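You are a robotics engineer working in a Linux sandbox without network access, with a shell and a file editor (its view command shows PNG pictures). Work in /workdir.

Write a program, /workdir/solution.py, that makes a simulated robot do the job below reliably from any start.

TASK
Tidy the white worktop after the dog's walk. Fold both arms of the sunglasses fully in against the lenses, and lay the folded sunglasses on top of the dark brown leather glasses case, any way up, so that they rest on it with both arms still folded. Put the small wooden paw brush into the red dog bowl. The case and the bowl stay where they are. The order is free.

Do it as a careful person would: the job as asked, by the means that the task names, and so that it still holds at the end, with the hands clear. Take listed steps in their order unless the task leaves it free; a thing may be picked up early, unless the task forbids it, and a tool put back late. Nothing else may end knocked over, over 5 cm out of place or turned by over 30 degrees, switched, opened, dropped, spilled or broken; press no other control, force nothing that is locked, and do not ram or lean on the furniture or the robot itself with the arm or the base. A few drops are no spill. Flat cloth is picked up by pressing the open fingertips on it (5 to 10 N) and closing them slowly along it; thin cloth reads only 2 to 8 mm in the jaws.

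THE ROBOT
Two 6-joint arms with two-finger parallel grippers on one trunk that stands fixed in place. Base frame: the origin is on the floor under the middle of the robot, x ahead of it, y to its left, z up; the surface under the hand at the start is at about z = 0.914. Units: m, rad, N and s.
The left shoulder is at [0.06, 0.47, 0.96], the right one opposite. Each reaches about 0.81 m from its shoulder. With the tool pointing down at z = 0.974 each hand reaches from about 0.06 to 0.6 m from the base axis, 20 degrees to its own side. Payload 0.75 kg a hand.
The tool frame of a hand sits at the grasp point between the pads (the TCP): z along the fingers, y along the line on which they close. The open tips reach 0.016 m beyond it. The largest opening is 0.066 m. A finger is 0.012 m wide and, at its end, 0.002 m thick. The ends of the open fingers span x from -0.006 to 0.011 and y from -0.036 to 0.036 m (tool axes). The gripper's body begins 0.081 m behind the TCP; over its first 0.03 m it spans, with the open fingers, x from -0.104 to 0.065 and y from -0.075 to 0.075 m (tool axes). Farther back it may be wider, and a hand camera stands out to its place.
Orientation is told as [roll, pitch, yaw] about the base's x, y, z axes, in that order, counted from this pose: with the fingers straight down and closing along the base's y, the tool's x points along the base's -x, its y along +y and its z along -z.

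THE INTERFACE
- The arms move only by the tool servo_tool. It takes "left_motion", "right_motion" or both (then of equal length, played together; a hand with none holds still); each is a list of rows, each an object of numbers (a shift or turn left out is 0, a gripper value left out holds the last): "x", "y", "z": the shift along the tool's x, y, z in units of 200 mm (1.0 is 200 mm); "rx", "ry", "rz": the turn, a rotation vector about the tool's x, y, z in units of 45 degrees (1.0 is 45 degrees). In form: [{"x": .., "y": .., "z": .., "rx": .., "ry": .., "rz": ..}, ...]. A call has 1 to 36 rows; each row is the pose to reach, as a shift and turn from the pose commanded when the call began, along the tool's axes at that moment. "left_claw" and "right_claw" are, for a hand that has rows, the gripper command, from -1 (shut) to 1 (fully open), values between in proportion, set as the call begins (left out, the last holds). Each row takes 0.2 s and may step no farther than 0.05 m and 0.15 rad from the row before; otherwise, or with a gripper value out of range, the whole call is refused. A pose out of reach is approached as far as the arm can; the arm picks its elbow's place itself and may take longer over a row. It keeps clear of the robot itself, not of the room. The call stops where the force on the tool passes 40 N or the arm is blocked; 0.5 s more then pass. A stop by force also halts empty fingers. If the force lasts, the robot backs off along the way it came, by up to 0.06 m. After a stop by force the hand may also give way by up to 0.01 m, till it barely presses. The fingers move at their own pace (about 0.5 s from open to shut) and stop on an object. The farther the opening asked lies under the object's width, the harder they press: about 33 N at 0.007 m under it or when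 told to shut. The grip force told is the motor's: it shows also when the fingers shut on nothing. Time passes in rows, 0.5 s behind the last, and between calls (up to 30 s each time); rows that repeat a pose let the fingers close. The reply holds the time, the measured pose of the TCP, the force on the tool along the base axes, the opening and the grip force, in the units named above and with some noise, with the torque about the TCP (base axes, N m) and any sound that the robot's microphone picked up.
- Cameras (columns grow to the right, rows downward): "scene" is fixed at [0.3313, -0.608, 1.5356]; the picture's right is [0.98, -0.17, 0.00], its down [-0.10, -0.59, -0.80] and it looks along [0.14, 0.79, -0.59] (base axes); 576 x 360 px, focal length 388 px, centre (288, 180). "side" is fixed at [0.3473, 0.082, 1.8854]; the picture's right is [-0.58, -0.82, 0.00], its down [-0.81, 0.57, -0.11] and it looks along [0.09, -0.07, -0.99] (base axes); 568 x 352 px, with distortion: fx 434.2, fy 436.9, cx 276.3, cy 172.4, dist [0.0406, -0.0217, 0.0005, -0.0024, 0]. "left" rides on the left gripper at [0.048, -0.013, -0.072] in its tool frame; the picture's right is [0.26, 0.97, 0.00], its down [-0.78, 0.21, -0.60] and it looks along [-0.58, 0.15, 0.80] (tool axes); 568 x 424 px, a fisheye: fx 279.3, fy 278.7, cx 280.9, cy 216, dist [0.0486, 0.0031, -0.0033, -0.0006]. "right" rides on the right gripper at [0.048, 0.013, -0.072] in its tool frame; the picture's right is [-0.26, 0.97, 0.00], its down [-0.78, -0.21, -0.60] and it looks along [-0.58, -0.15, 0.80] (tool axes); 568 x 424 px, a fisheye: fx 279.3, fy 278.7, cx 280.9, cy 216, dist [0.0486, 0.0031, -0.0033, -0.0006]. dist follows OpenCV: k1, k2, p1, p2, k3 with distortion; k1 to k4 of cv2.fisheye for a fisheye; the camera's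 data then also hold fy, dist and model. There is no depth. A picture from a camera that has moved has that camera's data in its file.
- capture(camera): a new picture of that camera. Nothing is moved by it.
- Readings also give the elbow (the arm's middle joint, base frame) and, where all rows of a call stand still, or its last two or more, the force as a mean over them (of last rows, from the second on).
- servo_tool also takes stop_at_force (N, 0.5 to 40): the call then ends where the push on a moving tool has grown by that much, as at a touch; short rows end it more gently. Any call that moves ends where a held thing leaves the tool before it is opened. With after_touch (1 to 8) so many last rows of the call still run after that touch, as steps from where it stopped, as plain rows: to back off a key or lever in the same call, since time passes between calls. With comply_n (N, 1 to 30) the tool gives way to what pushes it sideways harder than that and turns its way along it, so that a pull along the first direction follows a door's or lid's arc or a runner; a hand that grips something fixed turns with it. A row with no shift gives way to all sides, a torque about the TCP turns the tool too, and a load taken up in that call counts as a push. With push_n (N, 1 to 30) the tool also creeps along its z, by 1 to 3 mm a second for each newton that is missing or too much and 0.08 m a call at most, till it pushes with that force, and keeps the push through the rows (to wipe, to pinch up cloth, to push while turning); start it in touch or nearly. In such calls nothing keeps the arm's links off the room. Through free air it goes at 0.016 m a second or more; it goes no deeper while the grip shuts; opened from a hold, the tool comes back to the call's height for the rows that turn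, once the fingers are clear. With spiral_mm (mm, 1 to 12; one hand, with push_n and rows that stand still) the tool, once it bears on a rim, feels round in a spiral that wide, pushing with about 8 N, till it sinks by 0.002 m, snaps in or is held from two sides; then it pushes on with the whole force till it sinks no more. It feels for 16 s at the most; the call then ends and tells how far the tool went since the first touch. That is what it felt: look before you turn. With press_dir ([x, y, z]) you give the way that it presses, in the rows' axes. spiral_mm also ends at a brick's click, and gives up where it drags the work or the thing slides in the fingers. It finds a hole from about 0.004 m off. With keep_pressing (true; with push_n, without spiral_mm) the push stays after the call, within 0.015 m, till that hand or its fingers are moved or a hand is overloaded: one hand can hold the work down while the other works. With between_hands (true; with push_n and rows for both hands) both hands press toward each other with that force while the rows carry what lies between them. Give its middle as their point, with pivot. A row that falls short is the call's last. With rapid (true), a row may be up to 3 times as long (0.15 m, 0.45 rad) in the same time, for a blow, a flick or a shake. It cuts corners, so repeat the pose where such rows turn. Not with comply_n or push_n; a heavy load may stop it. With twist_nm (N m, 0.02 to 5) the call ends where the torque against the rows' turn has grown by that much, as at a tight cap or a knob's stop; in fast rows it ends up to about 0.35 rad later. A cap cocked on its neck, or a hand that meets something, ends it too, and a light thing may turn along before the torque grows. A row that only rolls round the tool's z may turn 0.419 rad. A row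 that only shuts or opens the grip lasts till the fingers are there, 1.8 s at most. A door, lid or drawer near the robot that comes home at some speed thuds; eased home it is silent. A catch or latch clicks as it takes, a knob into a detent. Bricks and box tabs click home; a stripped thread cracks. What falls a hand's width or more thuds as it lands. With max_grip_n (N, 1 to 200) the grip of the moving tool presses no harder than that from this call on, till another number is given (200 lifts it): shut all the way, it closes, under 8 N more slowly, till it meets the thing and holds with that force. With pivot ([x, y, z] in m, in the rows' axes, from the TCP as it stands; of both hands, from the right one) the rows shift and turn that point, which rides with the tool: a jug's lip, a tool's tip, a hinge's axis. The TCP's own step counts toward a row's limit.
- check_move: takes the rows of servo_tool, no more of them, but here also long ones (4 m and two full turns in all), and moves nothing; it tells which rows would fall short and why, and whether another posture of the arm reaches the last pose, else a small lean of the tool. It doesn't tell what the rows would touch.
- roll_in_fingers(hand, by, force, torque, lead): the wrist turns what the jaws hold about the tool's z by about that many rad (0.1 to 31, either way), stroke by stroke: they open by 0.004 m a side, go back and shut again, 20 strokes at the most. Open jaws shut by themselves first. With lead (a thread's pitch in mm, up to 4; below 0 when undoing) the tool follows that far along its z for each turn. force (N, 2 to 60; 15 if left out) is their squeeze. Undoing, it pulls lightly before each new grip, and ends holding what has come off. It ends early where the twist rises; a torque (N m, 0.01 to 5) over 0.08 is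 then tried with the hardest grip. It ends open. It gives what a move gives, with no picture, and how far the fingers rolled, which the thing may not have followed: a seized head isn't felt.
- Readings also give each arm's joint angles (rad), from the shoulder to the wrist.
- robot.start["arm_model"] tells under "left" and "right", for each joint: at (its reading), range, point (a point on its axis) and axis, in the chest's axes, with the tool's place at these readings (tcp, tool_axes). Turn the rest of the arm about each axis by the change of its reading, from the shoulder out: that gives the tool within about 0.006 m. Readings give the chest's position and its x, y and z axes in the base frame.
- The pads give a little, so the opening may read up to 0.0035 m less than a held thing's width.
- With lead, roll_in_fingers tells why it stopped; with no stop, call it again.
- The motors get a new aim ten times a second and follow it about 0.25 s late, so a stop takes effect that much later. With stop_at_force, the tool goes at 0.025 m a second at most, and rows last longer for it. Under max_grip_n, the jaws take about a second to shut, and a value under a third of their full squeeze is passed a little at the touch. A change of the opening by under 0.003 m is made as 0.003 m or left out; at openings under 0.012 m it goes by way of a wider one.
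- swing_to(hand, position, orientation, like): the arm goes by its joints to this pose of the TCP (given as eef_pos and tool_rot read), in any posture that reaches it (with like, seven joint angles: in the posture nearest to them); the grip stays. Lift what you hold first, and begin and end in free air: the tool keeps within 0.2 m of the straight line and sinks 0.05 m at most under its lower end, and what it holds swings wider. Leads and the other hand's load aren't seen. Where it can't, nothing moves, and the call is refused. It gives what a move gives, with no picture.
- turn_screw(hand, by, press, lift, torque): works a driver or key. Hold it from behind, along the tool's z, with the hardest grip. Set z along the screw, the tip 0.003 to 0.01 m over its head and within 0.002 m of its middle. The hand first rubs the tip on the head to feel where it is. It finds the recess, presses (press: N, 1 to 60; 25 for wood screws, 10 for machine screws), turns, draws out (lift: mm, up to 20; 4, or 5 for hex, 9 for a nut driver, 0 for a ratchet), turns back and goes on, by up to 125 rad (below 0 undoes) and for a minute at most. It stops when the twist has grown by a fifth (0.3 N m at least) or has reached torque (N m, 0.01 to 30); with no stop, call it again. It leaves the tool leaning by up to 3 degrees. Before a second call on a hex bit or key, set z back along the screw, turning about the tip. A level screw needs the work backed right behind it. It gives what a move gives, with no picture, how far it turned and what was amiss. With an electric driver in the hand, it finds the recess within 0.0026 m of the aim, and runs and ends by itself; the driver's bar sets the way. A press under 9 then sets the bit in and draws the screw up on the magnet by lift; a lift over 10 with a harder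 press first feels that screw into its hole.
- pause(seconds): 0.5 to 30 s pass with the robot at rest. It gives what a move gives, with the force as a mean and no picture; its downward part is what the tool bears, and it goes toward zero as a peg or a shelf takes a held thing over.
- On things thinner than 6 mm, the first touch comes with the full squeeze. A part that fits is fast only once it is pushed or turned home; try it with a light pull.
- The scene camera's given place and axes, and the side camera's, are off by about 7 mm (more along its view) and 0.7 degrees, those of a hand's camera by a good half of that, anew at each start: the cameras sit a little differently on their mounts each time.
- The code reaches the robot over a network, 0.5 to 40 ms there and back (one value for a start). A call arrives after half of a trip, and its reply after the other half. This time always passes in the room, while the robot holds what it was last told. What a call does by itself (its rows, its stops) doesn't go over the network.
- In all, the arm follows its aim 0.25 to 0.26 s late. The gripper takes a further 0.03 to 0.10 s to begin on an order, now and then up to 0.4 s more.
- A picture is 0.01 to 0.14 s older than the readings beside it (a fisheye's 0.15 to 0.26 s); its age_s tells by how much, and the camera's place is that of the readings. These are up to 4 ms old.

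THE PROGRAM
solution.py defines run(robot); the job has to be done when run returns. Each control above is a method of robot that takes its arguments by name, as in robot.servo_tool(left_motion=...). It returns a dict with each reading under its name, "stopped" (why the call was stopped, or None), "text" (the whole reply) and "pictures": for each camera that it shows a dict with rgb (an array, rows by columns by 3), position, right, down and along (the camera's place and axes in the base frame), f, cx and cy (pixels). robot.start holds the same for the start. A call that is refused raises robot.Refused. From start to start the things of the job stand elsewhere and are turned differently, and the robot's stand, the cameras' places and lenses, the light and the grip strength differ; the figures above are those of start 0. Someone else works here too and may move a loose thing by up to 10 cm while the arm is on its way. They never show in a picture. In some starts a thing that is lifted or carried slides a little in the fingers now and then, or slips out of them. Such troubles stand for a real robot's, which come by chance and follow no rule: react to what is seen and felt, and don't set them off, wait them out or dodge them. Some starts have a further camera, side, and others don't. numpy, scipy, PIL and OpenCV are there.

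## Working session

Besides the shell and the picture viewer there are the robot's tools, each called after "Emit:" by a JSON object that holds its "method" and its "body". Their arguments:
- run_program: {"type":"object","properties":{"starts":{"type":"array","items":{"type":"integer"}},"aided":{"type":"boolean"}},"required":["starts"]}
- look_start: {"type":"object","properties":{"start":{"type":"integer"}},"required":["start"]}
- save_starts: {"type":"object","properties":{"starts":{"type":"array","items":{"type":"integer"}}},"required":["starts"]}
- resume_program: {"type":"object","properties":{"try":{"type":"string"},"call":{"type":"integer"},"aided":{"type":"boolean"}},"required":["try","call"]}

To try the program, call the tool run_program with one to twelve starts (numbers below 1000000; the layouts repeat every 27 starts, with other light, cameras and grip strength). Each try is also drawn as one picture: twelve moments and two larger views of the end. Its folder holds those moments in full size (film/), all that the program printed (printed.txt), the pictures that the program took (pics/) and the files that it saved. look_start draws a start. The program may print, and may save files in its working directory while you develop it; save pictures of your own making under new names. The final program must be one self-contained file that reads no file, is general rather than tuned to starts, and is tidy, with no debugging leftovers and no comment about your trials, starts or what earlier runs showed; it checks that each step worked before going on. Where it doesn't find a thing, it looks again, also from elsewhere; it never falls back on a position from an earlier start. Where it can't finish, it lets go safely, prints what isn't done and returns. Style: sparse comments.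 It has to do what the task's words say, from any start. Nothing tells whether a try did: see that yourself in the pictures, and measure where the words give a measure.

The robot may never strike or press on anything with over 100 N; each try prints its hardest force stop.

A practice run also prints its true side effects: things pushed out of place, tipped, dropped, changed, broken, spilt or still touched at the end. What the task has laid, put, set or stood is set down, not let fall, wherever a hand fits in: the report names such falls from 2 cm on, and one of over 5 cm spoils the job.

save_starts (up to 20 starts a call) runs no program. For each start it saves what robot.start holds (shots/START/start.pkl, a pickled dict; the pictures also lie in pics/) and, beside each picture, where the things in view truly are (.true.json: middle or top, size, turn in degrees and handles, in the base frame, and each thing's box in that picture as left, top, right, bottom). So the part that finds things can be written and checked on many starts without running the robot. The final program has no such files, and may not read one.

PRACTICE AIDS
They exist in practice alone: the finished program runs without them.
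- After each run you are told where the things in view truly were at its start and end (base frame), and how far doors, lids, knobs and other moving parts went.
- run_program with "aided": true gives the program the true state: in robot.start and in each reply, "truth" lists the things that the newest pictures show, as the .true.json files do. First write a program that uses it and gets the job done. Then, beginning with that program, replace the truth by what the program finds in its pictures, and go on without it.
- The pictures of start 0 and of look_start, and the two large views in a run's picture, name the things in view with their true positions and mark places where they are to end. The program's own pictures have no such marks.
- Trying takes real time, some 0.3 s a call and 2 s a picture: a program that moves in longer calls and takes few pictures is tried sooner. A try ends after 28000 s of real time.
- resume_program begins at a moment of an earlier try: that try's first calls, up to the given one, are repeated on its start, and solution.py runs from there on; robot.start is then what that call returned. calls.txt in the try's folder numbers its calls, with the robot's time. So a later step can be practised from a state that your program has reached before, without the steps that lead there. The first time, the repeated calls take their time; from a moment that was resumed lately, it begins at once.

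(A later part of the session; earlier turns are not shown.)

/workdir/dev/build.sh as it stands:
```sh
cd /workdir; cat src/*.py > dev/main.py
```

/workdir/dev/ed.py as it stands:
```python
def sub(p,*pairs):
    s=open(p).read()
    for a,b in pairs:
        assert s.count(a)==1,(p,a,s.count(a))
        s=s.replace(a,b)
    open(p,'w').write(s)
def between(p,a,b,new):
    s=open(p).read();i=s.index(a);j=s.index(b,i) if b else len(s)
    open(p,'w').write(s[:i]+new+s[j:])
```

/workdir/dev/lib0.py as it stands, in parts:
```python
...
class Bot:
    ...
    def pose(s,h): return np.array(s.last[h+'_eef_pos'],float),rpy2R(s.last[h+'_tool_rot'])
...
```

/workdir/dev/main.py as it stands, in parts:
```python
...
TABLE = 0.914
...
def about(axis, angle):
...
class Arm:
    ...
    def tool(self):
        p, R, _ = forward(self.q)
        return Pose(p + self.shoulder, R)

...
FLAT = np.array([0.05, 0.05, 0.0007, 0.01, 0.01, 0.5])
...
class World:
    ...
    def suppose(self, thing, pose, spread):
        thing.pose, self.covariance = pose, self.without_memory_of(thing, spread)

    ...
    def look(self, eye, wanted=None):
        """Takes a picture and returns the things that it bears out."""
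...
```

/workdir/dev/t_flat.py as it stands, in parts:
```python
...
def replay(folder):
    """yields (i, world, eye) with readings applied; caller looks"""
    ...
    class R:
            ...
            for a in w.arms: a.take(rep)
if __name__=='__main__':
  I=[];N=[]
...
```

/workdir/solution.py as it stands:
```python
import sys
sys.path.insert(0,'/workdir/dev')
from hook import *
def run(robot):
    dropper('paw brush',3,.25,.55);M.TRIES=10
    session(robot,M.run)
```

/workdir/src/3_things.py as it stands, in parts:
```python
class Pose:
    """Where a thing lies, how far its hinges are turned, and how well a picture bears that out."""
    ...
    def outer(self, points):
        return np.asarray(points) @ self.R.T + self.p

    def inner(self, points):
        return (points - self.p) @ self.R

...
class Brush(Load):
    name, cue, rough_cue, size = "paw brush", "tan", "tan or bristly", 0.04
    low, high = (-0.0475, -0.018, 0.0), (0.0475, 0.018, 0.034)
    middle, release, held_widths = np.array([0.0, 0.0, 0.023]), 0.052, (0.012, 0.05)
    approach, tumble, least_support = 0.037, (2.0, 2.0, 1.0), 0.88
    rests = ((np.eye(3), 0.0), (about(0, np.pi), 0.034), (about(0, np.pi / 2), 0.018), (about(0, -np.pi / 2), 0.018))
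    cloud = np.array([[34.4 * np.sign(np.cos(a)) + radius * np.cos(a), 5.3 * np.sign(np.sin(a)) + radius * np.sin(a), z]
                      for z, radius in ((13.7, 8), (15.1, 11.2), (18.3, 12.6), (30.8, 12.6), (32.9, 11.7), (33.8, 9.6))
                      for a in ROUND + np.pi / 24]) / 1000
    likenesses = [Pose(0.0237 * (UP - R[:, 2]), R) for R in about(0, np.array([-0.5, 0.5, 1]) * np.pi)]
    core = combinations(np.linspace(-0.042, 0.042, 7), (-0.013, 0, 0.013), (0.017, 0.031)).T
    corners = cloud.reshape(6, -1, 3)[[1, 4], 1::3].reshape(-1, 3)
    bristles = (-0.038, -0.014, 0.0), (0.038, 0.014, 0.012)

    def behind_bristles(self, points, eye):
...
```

Emit:
{"method": "run_program", "body": {"starts": [33,36,42,52,40,47], "aided": true}}

```text
start 33: the program ran to its end; ended at 328 s after 178 calls; force stops 0; side effects: none; picture: runs/025_start33/film.png
truly, at the start (base frame, m): left sunglasses arm middle [0.48, -0.009, 0.997], turned to 0.0 degrees (shut 0.0, open 87.0); right sunglasses arm middle [0.484, -0.15, 0.997], turned to 0.0 degrees (shut 0.0, open 87.0); pair of sunglasses middle [0.48, -0.079, 0.917], turned -88.0 degrees; leather glasses case middle [0.362, 0.086, 0.93], turned 56.0 degrees; paw brush middle [0.474, 0.057, 0.931], turned -91.0 degrees; dog food bowl middle [0.56, 0.233, 0.941], turned -88.0 degrees; jar clasp middle [0.709, 0.123, 1.08], turned to 0.0 degrees (shut 0.0, open 75.0); snap hook middle [0.662, 0.101, 0.931], turned -120.0 degrees
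truly, at the end (base frame, m): left sunglasses arm middle [0.359, 0.081, 0.958], turned to 87.0 degrees (shut 0.0, open 87.0); right sunglasses arm middle [0.359, 0.081, 0.965], turned to 81.8 degrees (shut 0.0, open 87.0); pair of sunglasses middle [0.358, 0.082, 0.95], turned -123.0 degrees; leather glasses case middle [0.361, 0.086, 0.93], turned 56.0 degrees; paw brush middle [0.552, 0.24, 0.942], turned -28.0 degrees; dog food bowl middle [0.558, 0.239, 0.941], turned -91.0 degrees; right drawer middle [0.579, -0.477, 0.741], slid to 0.0 (shut 0.0, open 0.42)
truly, parts that move: left sunglasses arm turns from 0 (shut) to 87 (open) degrees: 0 at the start, 0 to 87 on the way, 87 at the end; right sunglasses arm turns from 0 (shut) to 87 (open) degrees: 0 at the start, 0 to 81.8 on the way, 81.8 at the end; jar clasp turns from 0 (shut) to 75 (open) degrees: 0 at the start, 0 to 0 on the way, 0 at the end; right drawer slides from 0 (shut) to 420 (open) mm: 0 at the start, 0 to 0 on the way, 0 at the end; left drawer slides from 0 (shut) to 420 (open) mm: 0 at the start, 0 to 0 on the way, 0 at the end; crate bolt slides from 0 (shut) to 43 (open) mm: 0 at the start, 0 to 0 on the way, 0 at the end
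   !! 57 stopped in row 5 (left hand): the held thing left the tool; the comman {}
Setback: the left arm stopped in row 5 (left hand): the held thing left the tool; the comm
Setback: DROP 12/24 0.96 [0.476, 0.097, 0.932] 14.0 90 l87.0 r81.8 
Setback: DROP 10/23 1.019 [0.53, 0.099, 0.931] -102.0 77 l87.0 r81.8 
calls 178 sim 327.3 real 425

start 36: the program ran to its end; ended at 411 s after 199 calls; force stops 0; side effects: none; picture: runs/025_start36/film.png
truly, at the start (base frame, m): left sunglasses arm middle [0.43, 0.057, 0.997], turned to 0.0 degrees (shut 0.0, open 87.0); right sunglasses arm middle [0.424, -0.084, 0.997], turned to 0.0 degrees (shut 0.0, open 87.0); pair of sunglasses middle [0.425, -0.014, 0.917], turned -92.0 degrees; leather glasses case middle [0.321, 0.115, 0.93], turned -84.0 degrees; paw brush middle [0.514, 0.162, 0.931], turned 60.0 degrees; dog food bowl middle [0.477, 0.356, 0.941], turned 159.0 degrees; jar clasp middle [0.667, 0.172, 1.08], turned to 0.0 degrees (shut 0.0, open 75.0); snap hook middle [0.62, 0.153, 0.931], turned -124.0 degrees; treat jar lid middle [0.697, 0.199, 1.131], turned to -0.0 degrees (shut 0.0, open 150.0); dog biscuit middle [0.679, 0.204, 1.021], turned -41.0 degrees; dog biscuit middle [0.675, 0.216, 0.998], turned 80.0 degrees; dog biscuit middle [0.681, 0.242, 0.991], turned -131.0 degrees; dog biscuit middle [0.671, 0.236, 0.959], turned -111.0 degrees; brass post box middle [0.699, -0.617, 1.093], turned -145.0 degrees; dog biscuit middle [0.687, 0.216, 0.979], turned 159.0 degrees; dog biscuit middle [0.681, 0.199, 0.958], turned 63.0 degrees
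truly, at the end (base frame, m): left sunglasses arm middle [0.32, 0.123, 0.958], turned to 87.0 degrees (shut 0.0, open 87.0); right sunglasses arm middle [0.32, 0.123, 0.965], turned to 81.8 degrees (shut 0.0, open 87.0); pair of sunglasses middle [0.319, 0.123, 0.95], turned -84.0 degrees; leather glasses case middle [0.319, 0.116, 0.93], turned -84.0 degrees; paw brush middle [0.484, 0.352, 0.942], turned 2.0 degrees; dog food bowl middle [0.477, 0.36, 0.941], turned 159.0 degrees; right drawer middle [0.496, -0.418, 0.741], slid to 0.0 (shut 0.0, open 0.42)
truly, parts that move: left sunglasses arm turns from 0 (shut) to 87 (open) degrees: 0 at the start, 0 to 87 on the way, 87 at the end; right sunglasses arm turns from 0 (shut) to 87 (open) degrees: 0 at the start, 0 to 81.8 on the way, 81.8 at the end; jar clasp turns from 0 (shut) to 75 (open) degrees: 0 at the start, 0 to 0 on the way, 0 at the end; treat jar lid turns from 0 (shut) to 150 (open) degrees: -0 at the start, -0 to -0 on the way, -0 at the end; right drawer slides from 0 (shut) to 420 (open) mm: 0 at the start, 0 to 0 on the way, 0 at the end; left drawer slides from 0 (shut) to 420 (open) mm: 0 at the start, 0 to 0 on the way, 0 at the end
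Setback: DROP 12/34 1.006 [0.521, 0.188, 0.931] 61.0 77 l87.0 r81.8 
Setback: DROP 10/23 1.004 [0.552, 0.222, 0.931] 70.0 180 l87.0 r81.8 
Setback: DROP 17/34 1.007 [0.567, 0.265, 0.931] 47.0 77 l87.0 r81.8 
Setback: the paw brush moved
Setback: the paw brush moved
Setback: the paw brush moved
Setback: the paw brush moved
calls 199 sim 410.4 real 489

start 42: the program ran to its end; ended at 288 s after 167 calls; force stops 0; side effects: none; picture: runs/025_start42/film.png
truly, at the start (base frame, m): left sunglasses arm middle [0.44, 0.074, 0.997], turned to 0.0 degrees (shut 0.0, open 87.0); right sunglasses arm middle [0.439, -0.067, 0.997], turned to 0.0 degrees (shut 0.0, open 87.0); pair of sunglasses middle [0.437, 0.004, 0.917], turned -90.0 degrees; leather glasses case middle [0.331, 0.103, 0.93], turned -70.0 degrees; paw brush middle [0.52, 0.146, 0.931], turned -75.0 degrees; dog food bowl middle [0.403, 0.371, 0.941], turned -24.0 degrees; jar clasp middle [0.674, 0.197, 1.08], turned to 0.0 degrees (shut 0.0, open 75.0); snap hook middle [0.627, 0.177, 0.931], turned -123.0 degrees; treat jar lid middle [0.703, 0.224, 1.131], turned to -0.0 degrees (shut 0.0, open 150.0); dog biscuit middle [0.685, 0.229, 1.021], turned -40.0 degrees; dog biscuit middle [0.68, 0.241, 0.998], turned 82.0 degrees; dog biscuit middle [0.685, 0.268, 0.991], turned -129.0 degrees; dog biscuit middle [0.676, 0.261, 0.959], turned -109.0 degrees; dotted dog lead middle [0.648, 0.06, 0.93], its own corners [[0.611, 0.138, 0.915], [0.652, 0.014, 0.915], [0.651, 0.014, 0.945], [0.611, 0.138, 0.945]], 19% lying open; dog biscuit middle [0.693, 0.242, 0.979], turned 161.0 degrees; dog biscuit middle [0.687, 0.224, 0.958], turned 65.0 degrees
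truly, at the end (base frame, m): left sunglasses arm middle [0.329, 0.113, 0.958], turned to 87.0 degrees (shut 0.0, open 87.0); right sunglasses arm middle [0.329, 0.112, 0.965], turned to 81.8 degrees (shut 0.0, open 87.0); pair of sunglasses middle [0.328, 0.112, 0.95], turned -69.0 degrees; leather glasses case middle [0.332, 0.106, 0.93], turned -69.0 degrees; paw brush middle [0.411, 0.367, 0.942], turned -5.0 degrees; dog food bowl middle [0.403, 0.372, 0.941], turned -24.0 degrees; right drawer middle [0.521, -0.398, 0.741], slid to 0.0 (shut 0.0, open 0.42)
truly, parts that move: left sunglasses arm turns from 0 (shut) to 87 (open) degrees: 0 at the start, 0 to 87 on the way, 87 at the end; right sunglasses arm turns from 0 (shut) to 87 (open) degrees: 0 at the start, 0 to 81.8 on the way, 81.8 at the end; jar clasp turns from 0 (shut) to 75 (open) degrees: 0 at the start, 0 to 0 on the way, 0 at the end; treat jar lid turns from 0 (shut) to 150 (open) degrees: -0 at the start, -0 to -0 on the way, -0 at the end; right drawer slides from 0 (shut) to 420 (open) mm: 0 at the start, 0 to 0 on the way, 0 at the end; left drawer slides from 0 (shut) to 420 (open) mm: 0 at the start, 0 to 0 on the way, 0 at the end
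Setback: DROP 7/29 1.009 [0.513, 0.166, 0.931] -76.0 0 l87.0 r81.8 
Setback: DROP 12/28 1.009 [0.486, 0.253, 0.931] -41.0 0 l87.0 r81.8 
Setback: DROP 7/20 0.998 [0.513, 0.254, 0.931] -57.0 77 l87.0 r81.8 
calls 167 sim 288.0 real 342

start 52: the program ran to its end; ended at 261 s after 157 calls; force stops 0; side effects: none; picture: runs/025_start52/film.png
truly, at the start (base frame, m): left sunglasses arm middle [0.413, 0.04, 0.997], turned to 0.0 degrees (shut 0.0, open 87.0); right sunglasses arm middle [0.41, -0.101, 0.997], turned to 0.0 degrees (shut 0.0, open 87.0); pair of sunglasses middle [0.409, -0.03, 0.917], turned -91.0 degrees; leather glasses case middle [0.305, 0.11, 0.93], turned -100.0 degrees; paw brush middle [0.464, 0.115, 0.931], turned 173.0 degrees; dog food bowl middle [0.507, 0.277, 0.941], turned -91.0 degrees; jar clasp middle [0.649, 0.159, 1.08], turned to 0.0 degrees (shut 0.0, open 75.0); snap hook middle [0.602, 0.14, 0.931], turned -123.0 degrees; treat jar lid middle [0.678, 0.186, 1.131], turned to -0.0 degrees (shut 0.0, open 150.0); lead loop clamp middle [0.626, -0.024, 0.931], turned 62.0 degrees; dog biscuit middle [0.661, 0.191, 1.021], turned -40.0 degrees; dog biscuit middle [0.656, 0.203, 0.998], turned 81.0 degrees; dotted dog lead middle [0.621, 0.023, 0.93], its own corners [[0.585, 0.101, 0.915], [0.624, -0.023, 0.915], [0.623, -0.023, 0.945], [0.585, 0.102, 0.945]], 19% lying open
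truly, at the end (base frame, m): left sunglasses arm middle [0.306, 0.119, 0.958], turned to 87.0 degrees (shut 0.0, open 87.0); right sunglasses arm middle [0.306, 0.118, 0.965], turned to 81.8 degrees (shut 0.0, open 87.0); pair of sunglasses middle [0.305, 0.119, 0.95], turned -99.0 degrees; leather glasses case middle [0.305, 0.11, 0.93], turned -100.0 degrees; paw brush middle [0.504, 0.276, 0.941], turned 178.0 degrees; dog food bowl middle [0.507, 0.278, 0.941], turned -91.0 degrees; right drawer middle [0.486, -0.433, 0.741], slid to 0.0 (shut 0.0, open 0.42)
truly, parts that move: left sunglasses arm turns from 0 (shut) to 87 (open) degrees: 0 at the start, 0 to 87 on the way, 87 at the end; right sunglasses arm turns from 0 (shut) to 87 (open) degrees: 0 at the start, 0 to 82 on the way, 81.8 at the end; jar clasp turns from 0 (shut) to 75 (open) degrees: 0 at the start, 0 to 0 on the way, 0 at the end; treat jar lid turns from 0 (shut) to 150 (open) degrees: -0 at the start, -0 to -0 on the way, -0 at the end; right drawer slides from 0 (shut) to 420 (open) mm: 0 at the start, 0 to 0 on the way, 0 at the end; left drawer slides from 0 (shut) to 420 (open) mm: 0 at the start, 0 to 0 on the way, 0 at the end; crate bolt slides from 0 (shut) to 43 (open) mm: 0 at the start, 0 to 0 on the way, 0 at the end
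Setback: DROP 8/28 1.007 [0.465, 0.149, 0.931] 175.0 0 l87.0 r81.8 
Setback: DROP 7/20 1.007 [0.495, 0.151, 0.931] 155.0 0 l87.0 r81.8 
Setback: DROP 7/22 1.013 [0.447, 0.135, 0.931] -155.0 180 l87.0 r81.8 
calls 157 sim 260.7 real 328

start 40: the program ran to its end; ended at 298 s after 167 calls; force stops 0; side effects: none; picture: runs/025_start40/film.png
truly, at the start (base frame, m): left sunglasses arm middle [0.459, 0.065, 0.997], turned to 0.0 degrees (shut 0.0, open 87.0); right sunglasses arm middle [0.464, -0.076, 0.997], turned to 0.0 degrees (shut 0.0, open 87.0); pair of sunglasses middle [0.459, -0.006, 0.917], turned -88.0 degrees; leather glasses case middle [0.357, 0.154, 0.93], turned 162.0 degrees; paw brush middle [0.526, 0.055, 0.931], turned 97.0 degrees; dog food bowl middle [0.418, 0.34, 0.941], turned 178.0 degrees; jar clasp middle [0.686, 0.198, 1.08], turned to 0.0 degrees (shut 0.0, open 75.0); snap hook middle [0.64, 0.175, 0.931], turned -120.0 degrees; treat jar lid middle [0.714, 0.227, 1.131], turned to -0.0 degrees (shut 0.0, open 150.0); dog biscuit middle [0.696, 0.23, 1.021], turned -37.0 degrees; dog biscuit middle [0.69, 0.242, 0.998], turned 84.0 degrees; dog biscuit middle [0.694, 0.269, 0.991], turned -127.0 degrees; dog biscuit middle [0.685, 0.262, 0.959], turned -106.0 degrees; dotted dog lead middle [0.667, 0.06, 0.93], its own corners [[0.626, 0.136, 0.915], [0.672, 0.014, 0.915], [0.672, 0.014, 0.945], [0.626, 0.137, 0.945]], 19% lying open; dog biscuit middle [0.703, 0.244, 0.979], turned 163.0 degrees; dog biscuit middle [0.698, 0.226, 0.958], turned 68.0 degrees
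truly, at the end (base frame, m): left sunglasses arm middle [0.369, 0.152, 0.958], turned to 87.0 degrees (shut 0.0, open 87.0); right sunglasses arm middle [0.37, 0.152, 0.965], turned to 81.8 degrees (shut 0.0, open 87.0); pair of sunglasses middle [0.369, 0.151, 0.95], turned -19.0 degrees; leather glasses case middle [0.362, 0.153, 0.93], turned 161.0 degrees; paw brush middle [0.424, 0.337, 0.941], turned 149.0 degrees; dog food bowl middle [0.418, 0.34, 0.941], turned 178.0 degrees; right drawer middle [0.561, -0.403, 0.741], slid to 0.0 (shut 0.0, open 0.42)
truly, parts that move: left sunglasses arm turns from 0 (shut) to 87 (open) degrees: 0 at the start, 0 to 87 on the way, 87 at the end; right sunglasses arm turns from 0 (shut) to 87 (open) degrees: 0 at the start, 0 to 81.8 on the way, 81.8 at the end; jar clasp turns from 0 (shut) to 75 (open) degrees: 0 at the start, 0 to 0 on the way, 0 at the end; treat jar lid turns from 0 (shut) to 150 (open) degrees: -0 at the start, -0 to -0 on the way, -0 at the end; right drawer slides from 0 (shut) to 420 (open) mm: 0 at the start, 0 to 0 on the way, 0 at the end; left drawer slides from 0 (shut) to 420 (open) mm: 0 at the start, 0 to 0 on the way, 0 at the end
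Setback: DROP 11/34 1.012 [0.606, 0.203, 0.931] 126.0 180 l87.0 r81.8 
Setback: DROP 8/25 1.003 [0.556, 0.243, 0.931] 141.0 180 l87.0 r81.8 
Setback: DROP 6/23 1.016 [0.539, 0.249, 0.931] 137.0 180 l87.0 r81.8 
calls 167 sim 298.2 real 372

start 47: the program ran to its end; ended at 286 s after 155 calls; force stops 0; side effects: none; picture: runs/025_start47/film.png
truly, at the start (base frame, m): left sunglasses arm middle [0.468, -0.029, 0.997], turned to 0.0 degrees (shut 0.0, open 87.0); right sunglasses arm middle [0.464, -0.171, 0.997], turned to 0.0 degrees (shut 0.0, open 87.0); pair of sunglasses middle [0.463, -0.1, 0.917], turned -92.0 degrees; leather glasses case middle [0.348, 0.031, 0.93], turned -88.0 degrees; paw brush middle [0.503, 0.019, 0.931], turned 177.0 degrees; dog food bowl middle [0.451, 0.258, 0.941], turned 104.0 degrees; jar clasp middle [0.704, 0.089, 1.08], turned to 0.0 degrees (shut 0.0, open 75.0); snap hook middle [0.657, 0.069, 0.931], turned -124.0 degrees; lead loop clamp middle [0.681, -0.094, 0.931], turned 62.0 degrees
truly, at the end (base frame, m): left sunglasses arm middle [0.347, 0.036, 0.958], turned to 87.0 degrees (shut 0.0, open 87.0); right sunglasses arm middle [0.347, 0.036, 0.965], turned to 81.8 degrees (shut 0.0, open 87.0); pair of sunglasses middle [0.346, 0.036, 0.95], turned -88.0 degrees; leather glasses case middle [0.345, 0.028, 0.93], turned -88.0 degrees; paw brush middle [0.443, 0.254, 0.942], turned -27.0 degrees; dog food bowl middle [0.451, 0.258, 0.941], turned 104.0 degrees; right drawer middle [0.539, -0.503, 0.741], slid to 0.0 (shut 0.0, open 0.42)
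truly, parts that move: left sunglasses arm turns from 0 (shut) to 87 (open) degrees: 0 at the start, 0 to 87 on the way, 87 at the end; right sunglasses arm turns from 0 (shut) to 87 (open) degrees: 0 at the start, 0 to 81.8 on the way, 81.8 at the end; jar clasp turns from 0 (shut) to 75 (open) degrees: 0 at the start, 0 to 0 on the way, 0 at the end; right drawer slides from 0 (shut) to 420 (open) mm: 0 at the start, 0 to 0 on the way, 0 at the end; left drawer slides from 0 (shut) to 420 (open) mm: 0 at the start, 0 to 0 on the way, 0 at the end; crate bolt slides from 0 (shut) to 43 (open) mm: 0 at the start, 0 to 0 on the way, 0 at the end
Setback: DROP 6/24 0.998 [0.442, 0.057, 0.931] 171.0 0 l87.0 r81.7 
Setback: DROP 11/23 0.999 [0.435, 0.1, 0.931] -107.0 180 l87.0 r81.7 
Setback: DROP 12/28 1.001 [0.377, 0.133, 0.931] -25.0 77 l87.0 r81.7 
calls 155 sim 286.1 real 362
```

```bash
cd /workdir && awk '/DROP 17/{f=1} f' runs/025_start36/full.txt | grep -E "look|Setback|plan|grip" | sed -E 's/sungl [^|]*\| //' | head -42 | cut -c1-120
```

```text
Setback: DROP 17/34 1.007 [0.567, 0.265, 0.931] 47.0 77 l87.0 r81.8 
  108 grip (0.0,) 0.0 23.1
  110 grip (0.066,) 0.0659 0.1
  111 look left | bowl | paw b [554 272 914] y45 t0 | missed []
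  113 look left | bowl | paw b [555 271 914] y46 t0 | missed []
  plan [inf 2.3] left grasp [-14. -10.  31.] [[-0.0, 1.0, -0.0], [0.43, -0.0, -0.9]] 
  115 look left | bowl | missed []
  117 look left | bowl | paw b [556 271 913] y46 t0 | missed []
  plan [inf 2.2] left grasp [-14. -10.  31.] [[0.0, 1.0, -0.0], [0.43, -0.0, -0.9]] 
  119 look left | bowl | paw b [575 254 932] y46 t89 | missed []
Setback: the paw brush moved
  plan [inf 2.2] left grasp [-30.  -7.  13.] [[-0.0, -0.0, -1.0], [0.15, 0.99, -0.0]] 
  121 look left | bowl | missed ['paw brush']
  123 look left | paw b [575 254 932] y47 t88 | missed []
  plan [inf 2.2] left grasp [-30.  -7.  13.] [[-0.0, -0.0, -1.0], [0.15, 0.99, -0.0]] 
  125 look left | case | paw b [544 290 952] y47 t90 | missed ['sunglasses']
Setback: the paw brush moved
  plan [inf 1.9] left grasp [-15.   8.  33.] [[-0.0, 0.0, -1.0], [0.56, -0.83, 0.0]] 
  127 look left | bowl | missed ['sunglasses', 'paw brush']
  129 look left | bowl | paw b [556 270 914] y47 t0 | missed ['sunglasses']
  131 look left | bowl | paw b [556 270 913] y47 t0 | missed ['sunglasses']
  plan [inf 2.3] left grasp [-17. -10.  30.] [[0.0, -1.0, -0.0], [0.15, 0.0, -0.99]] 
  133 look left | case | paw b [541 285 932] y46 t90 | missed ['sunglasses']
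Setback: the paw brush moved
  plan [inf 2.2] left grasp [-30.   7.  33.] [[-0.0, -0.0, 1.0], [0.15, -0.99, -0.0]] 
  135 look left | bowl | paw b [541 285 932] y46 t90 | missed ['sunglasses']
  137 look left | bowl | paw b [555 271 914] y46 t0 | missed ['sunglasses']
  plan [inf 3.1 inf 3.1] left grasp [-25. -10.  31.] [[-0.0, 1.0, -0.0], [0.3, -0.0, -0.96]] 
  139 look left | bowl | paw b [575 253 932] y46 t89 | missed ['sunglasses']
Setback: the paw brush moved
  plan [inf 2.2] left grasp [-14.  -8.  13.] [[-0.0, 0.0, 1.0], [0.43, 0.9, -0.0]] 
  141 look left | bowl | missed ['sunglasses', 'paw brush']
  143 look left | paw b [575 253 932] y46 t88 | missed ['sunglasses']
  plan [inf 2.2] left grasp [-27.  -8.  13.] [[-0.0, 0.0, 1.0], [0.43, 0.9, -0.0]] 
  145 look left | bowl | paw b [575 253 932] y45 t90 | missed ['sunglasses']
  147 look left | bowl | paw b [576 254 932] y45 t90 | missed ['sunglasses']
  153 look left | paw b [576 254 932] y45 t89 | missed ['sunglasses']
  154 grip (0.0,) 0.0331 33.2
  156 look left | paw b [579 251 950] y46 t90 | missed ['sunglasses']
  158 look left | paw b [475 336 993] y-0 t91 | bowl | missed ['sunglasses']
  162 look left | paw b [475 337 958] y-0 t90 | bowl | missed ['sunglasses']
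  164 grip (0.052,) 0.0519 0.0
```

```bash
cd /workdir && cat > /tmp/e7.py <<'EOF'
import sys;sys.path.insert(0,'dev')
from ed import *
sub('src/3_things.py',("    rests = ((np.eye(3), 0.0), (about(0, np.pi), 0.034), (about(0, np.pi / 2), 0.018), (about(0, -np.pi / 2), 0.018))\n",
"""    rests = [(about(0, np.radians(roll)), height) for roll, height in
             ((0, 0.0), (180, 0.034), (77, 0.0135), (-77, 0.0135), (90, 0.018), (-90, 0.018))]
"""))
EOF
cat > dev/t_track.py <<'EOF'
"""tracks a dropped brush through the logs: variant changes and errors"""
import sys,glob,time;sys.path.insert(0,'dev')
from t_flat import *
from multiprocessing import Pool
def one(f):
    out=[];last=None;C=collections.Counter()
    for i,w,e in replay(f):
        T=w.T['paw brush'];b=w.brush
        if any(.02<a.width<.045 for a in w.arms) or T['centre'][2]>.936: continue
        if last is not None and np.linalg.norm(np.subtract(T['centre'],last))>.005:
            w.suppose(b,Pose(np.r_[T['centre'][:2],TABLE]+[.02,.01,0],np.eye(3)),FLAT);out.append(f"| t{T['tilt']}:")
        last=T['centre']
        near=e in w.arms and e.width>.06 and np.linalg.norm(e.tool.inner(np.array(T['centre']))[:2])<.045
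        seen=w.look(e,b if near else None)
        if near and T['tilt']>5:
            err=np.linalg.norm(b.pose.outer(b.hull.mean(0))-T['centre']);t=np.degrees(np.arccos(b.pose.R[2,2]))
            ok=abs(t-T['tilt'])<15 and err<.008
            out.append(('.' if ok else f'{i}:{t:.0f}/{err*1e3:.0f}')+('' if b in seen else '?'));C['ok' if ok and b in seen else 'bad']+=1
    return f,' '.join(out),C
if __name__=='__main__':
    F=[f.split('/')[1] for f in sorted(glob.glob('runs/02[345]*/log.pkl'))]
    O=Pool(2).map(one,F,1)
    for o in O: print(*o[:2])
    print(sum((o[2] for o in O),collections.Counter()))
EOF
python3 /tmp/e7.py && sh dev/build.sh && timeout 570 python3 dev/t_track.py
```

```text
023_start27 | t0: | t0: | t0:
023_start28 | t0: | t180: . . . . . . .
023_start33 | t90: 49:90/20 53:91/20 55:91/19 57:91/19 62:91/21 | t77: 224:90/15 226:90/15 . . .
023_start34 | t180: . . . . . . . | t90: 104:0/15 108:0/14 . . . . . .
023_start38 | t180: . . . . . | t77: 75:0/7 77:0/5 81:0/6 . 87:0/7 . . .
023_start41 | t77: 49:0/9 53:0/9 . . . . . | t7:
023_start44 | t0: | t0: | t77: 82:0/12 . . .
023_start53 | t0: | t90: .? . . . . | t77: . . 84:90/9 . . . . . . .
024_start30 | t0: | t77: . . . . .
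024_start33 | t180: . . . . . . . . . . . . . . | t180: . . . . . . . . . . . . . | t180: . . . . . | t180: . . . . .
024_start36 | t90: . . . . . .
024_start41 | t0: | t90: . . . . . . | t180: . . . . . . . . .
024_start42 | t0: | t180: . . . . . 93:0/7 95:0/7 . | t180: . . . . .
024_start51 | t0: | t90: . . . 129:90/15 | t90: 143:0/9 . . 152:91/17
025_start33 | t0: | t90: . . . . . | t77: . . . .
025_start36 | t77: . . . . . | t180: . . . . . | t77: 113:0/13 117:0/12 . . . . . . . . . . . .
025_start40 | t180: . . . . . | t180: . . . . . | t180: . . . . .
025_start42 | t0: | t0: | t77: . . . . .
025_start47 | t0: | t0: | t180: . . . . . | t77: . . . . .
025_start52 | t0: | t0: | t180: . . . . .
Counter({'ok': 198, 'bad': 25})
```

```bash
cd /workdir && cp -r src old/src7 && cp dev/main.py solution.py && python3 - <<'EOF'
import ast,collections
s=open('solution.py').read();t=ast.parse(s)
st,ld=collections.Counter(),collections.Counter()
for n in ast.walk(t):
    if isinstance(n,ast.Name): (ld if isinstance(n.ctx,ast.Load) else st)[n.id]+=1
    elif isinstance(n,ast.Attribute): (ld if isinstance(n.ctx,ast.Load) else st)[n.attr]+=1
    elif isinstance(n,(ast.FunctionDef,ast.ClassDef)): st[n.name]+=1
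print([k for k in st if k not in ld])
for f in ast.walk(t):
    if isinstance(f,ast.FunctionDef):
        S={n.id for n in ast.walk(f) if isinstance(n,ast.Name) and not isinstance(n.ctx,ast.Load)}|{a.arg for a in f.args.args}
        L={n.id for n in ast.walk(f) if isinstance(n,ast.Name) and isinstance(n.ctx,ast.Load)}
        if S-L-{'_','self'}: print(f.name,S-L)
print(max(map(len,s.splitlines())),len(s.splitlines()))
EOF
grep -n -E "open\(|truth|pickle|import " solution.py
```

```text
['__matmul__', '__getitem__', '_']
view_costs {'self', 'eyes'}
129 1502
2:import collections
3:import contextlib
4:import copy
5:import itertools
7:import cv2
8:import numpy as np
9:from scipy.spatial.transform import Rotation
```

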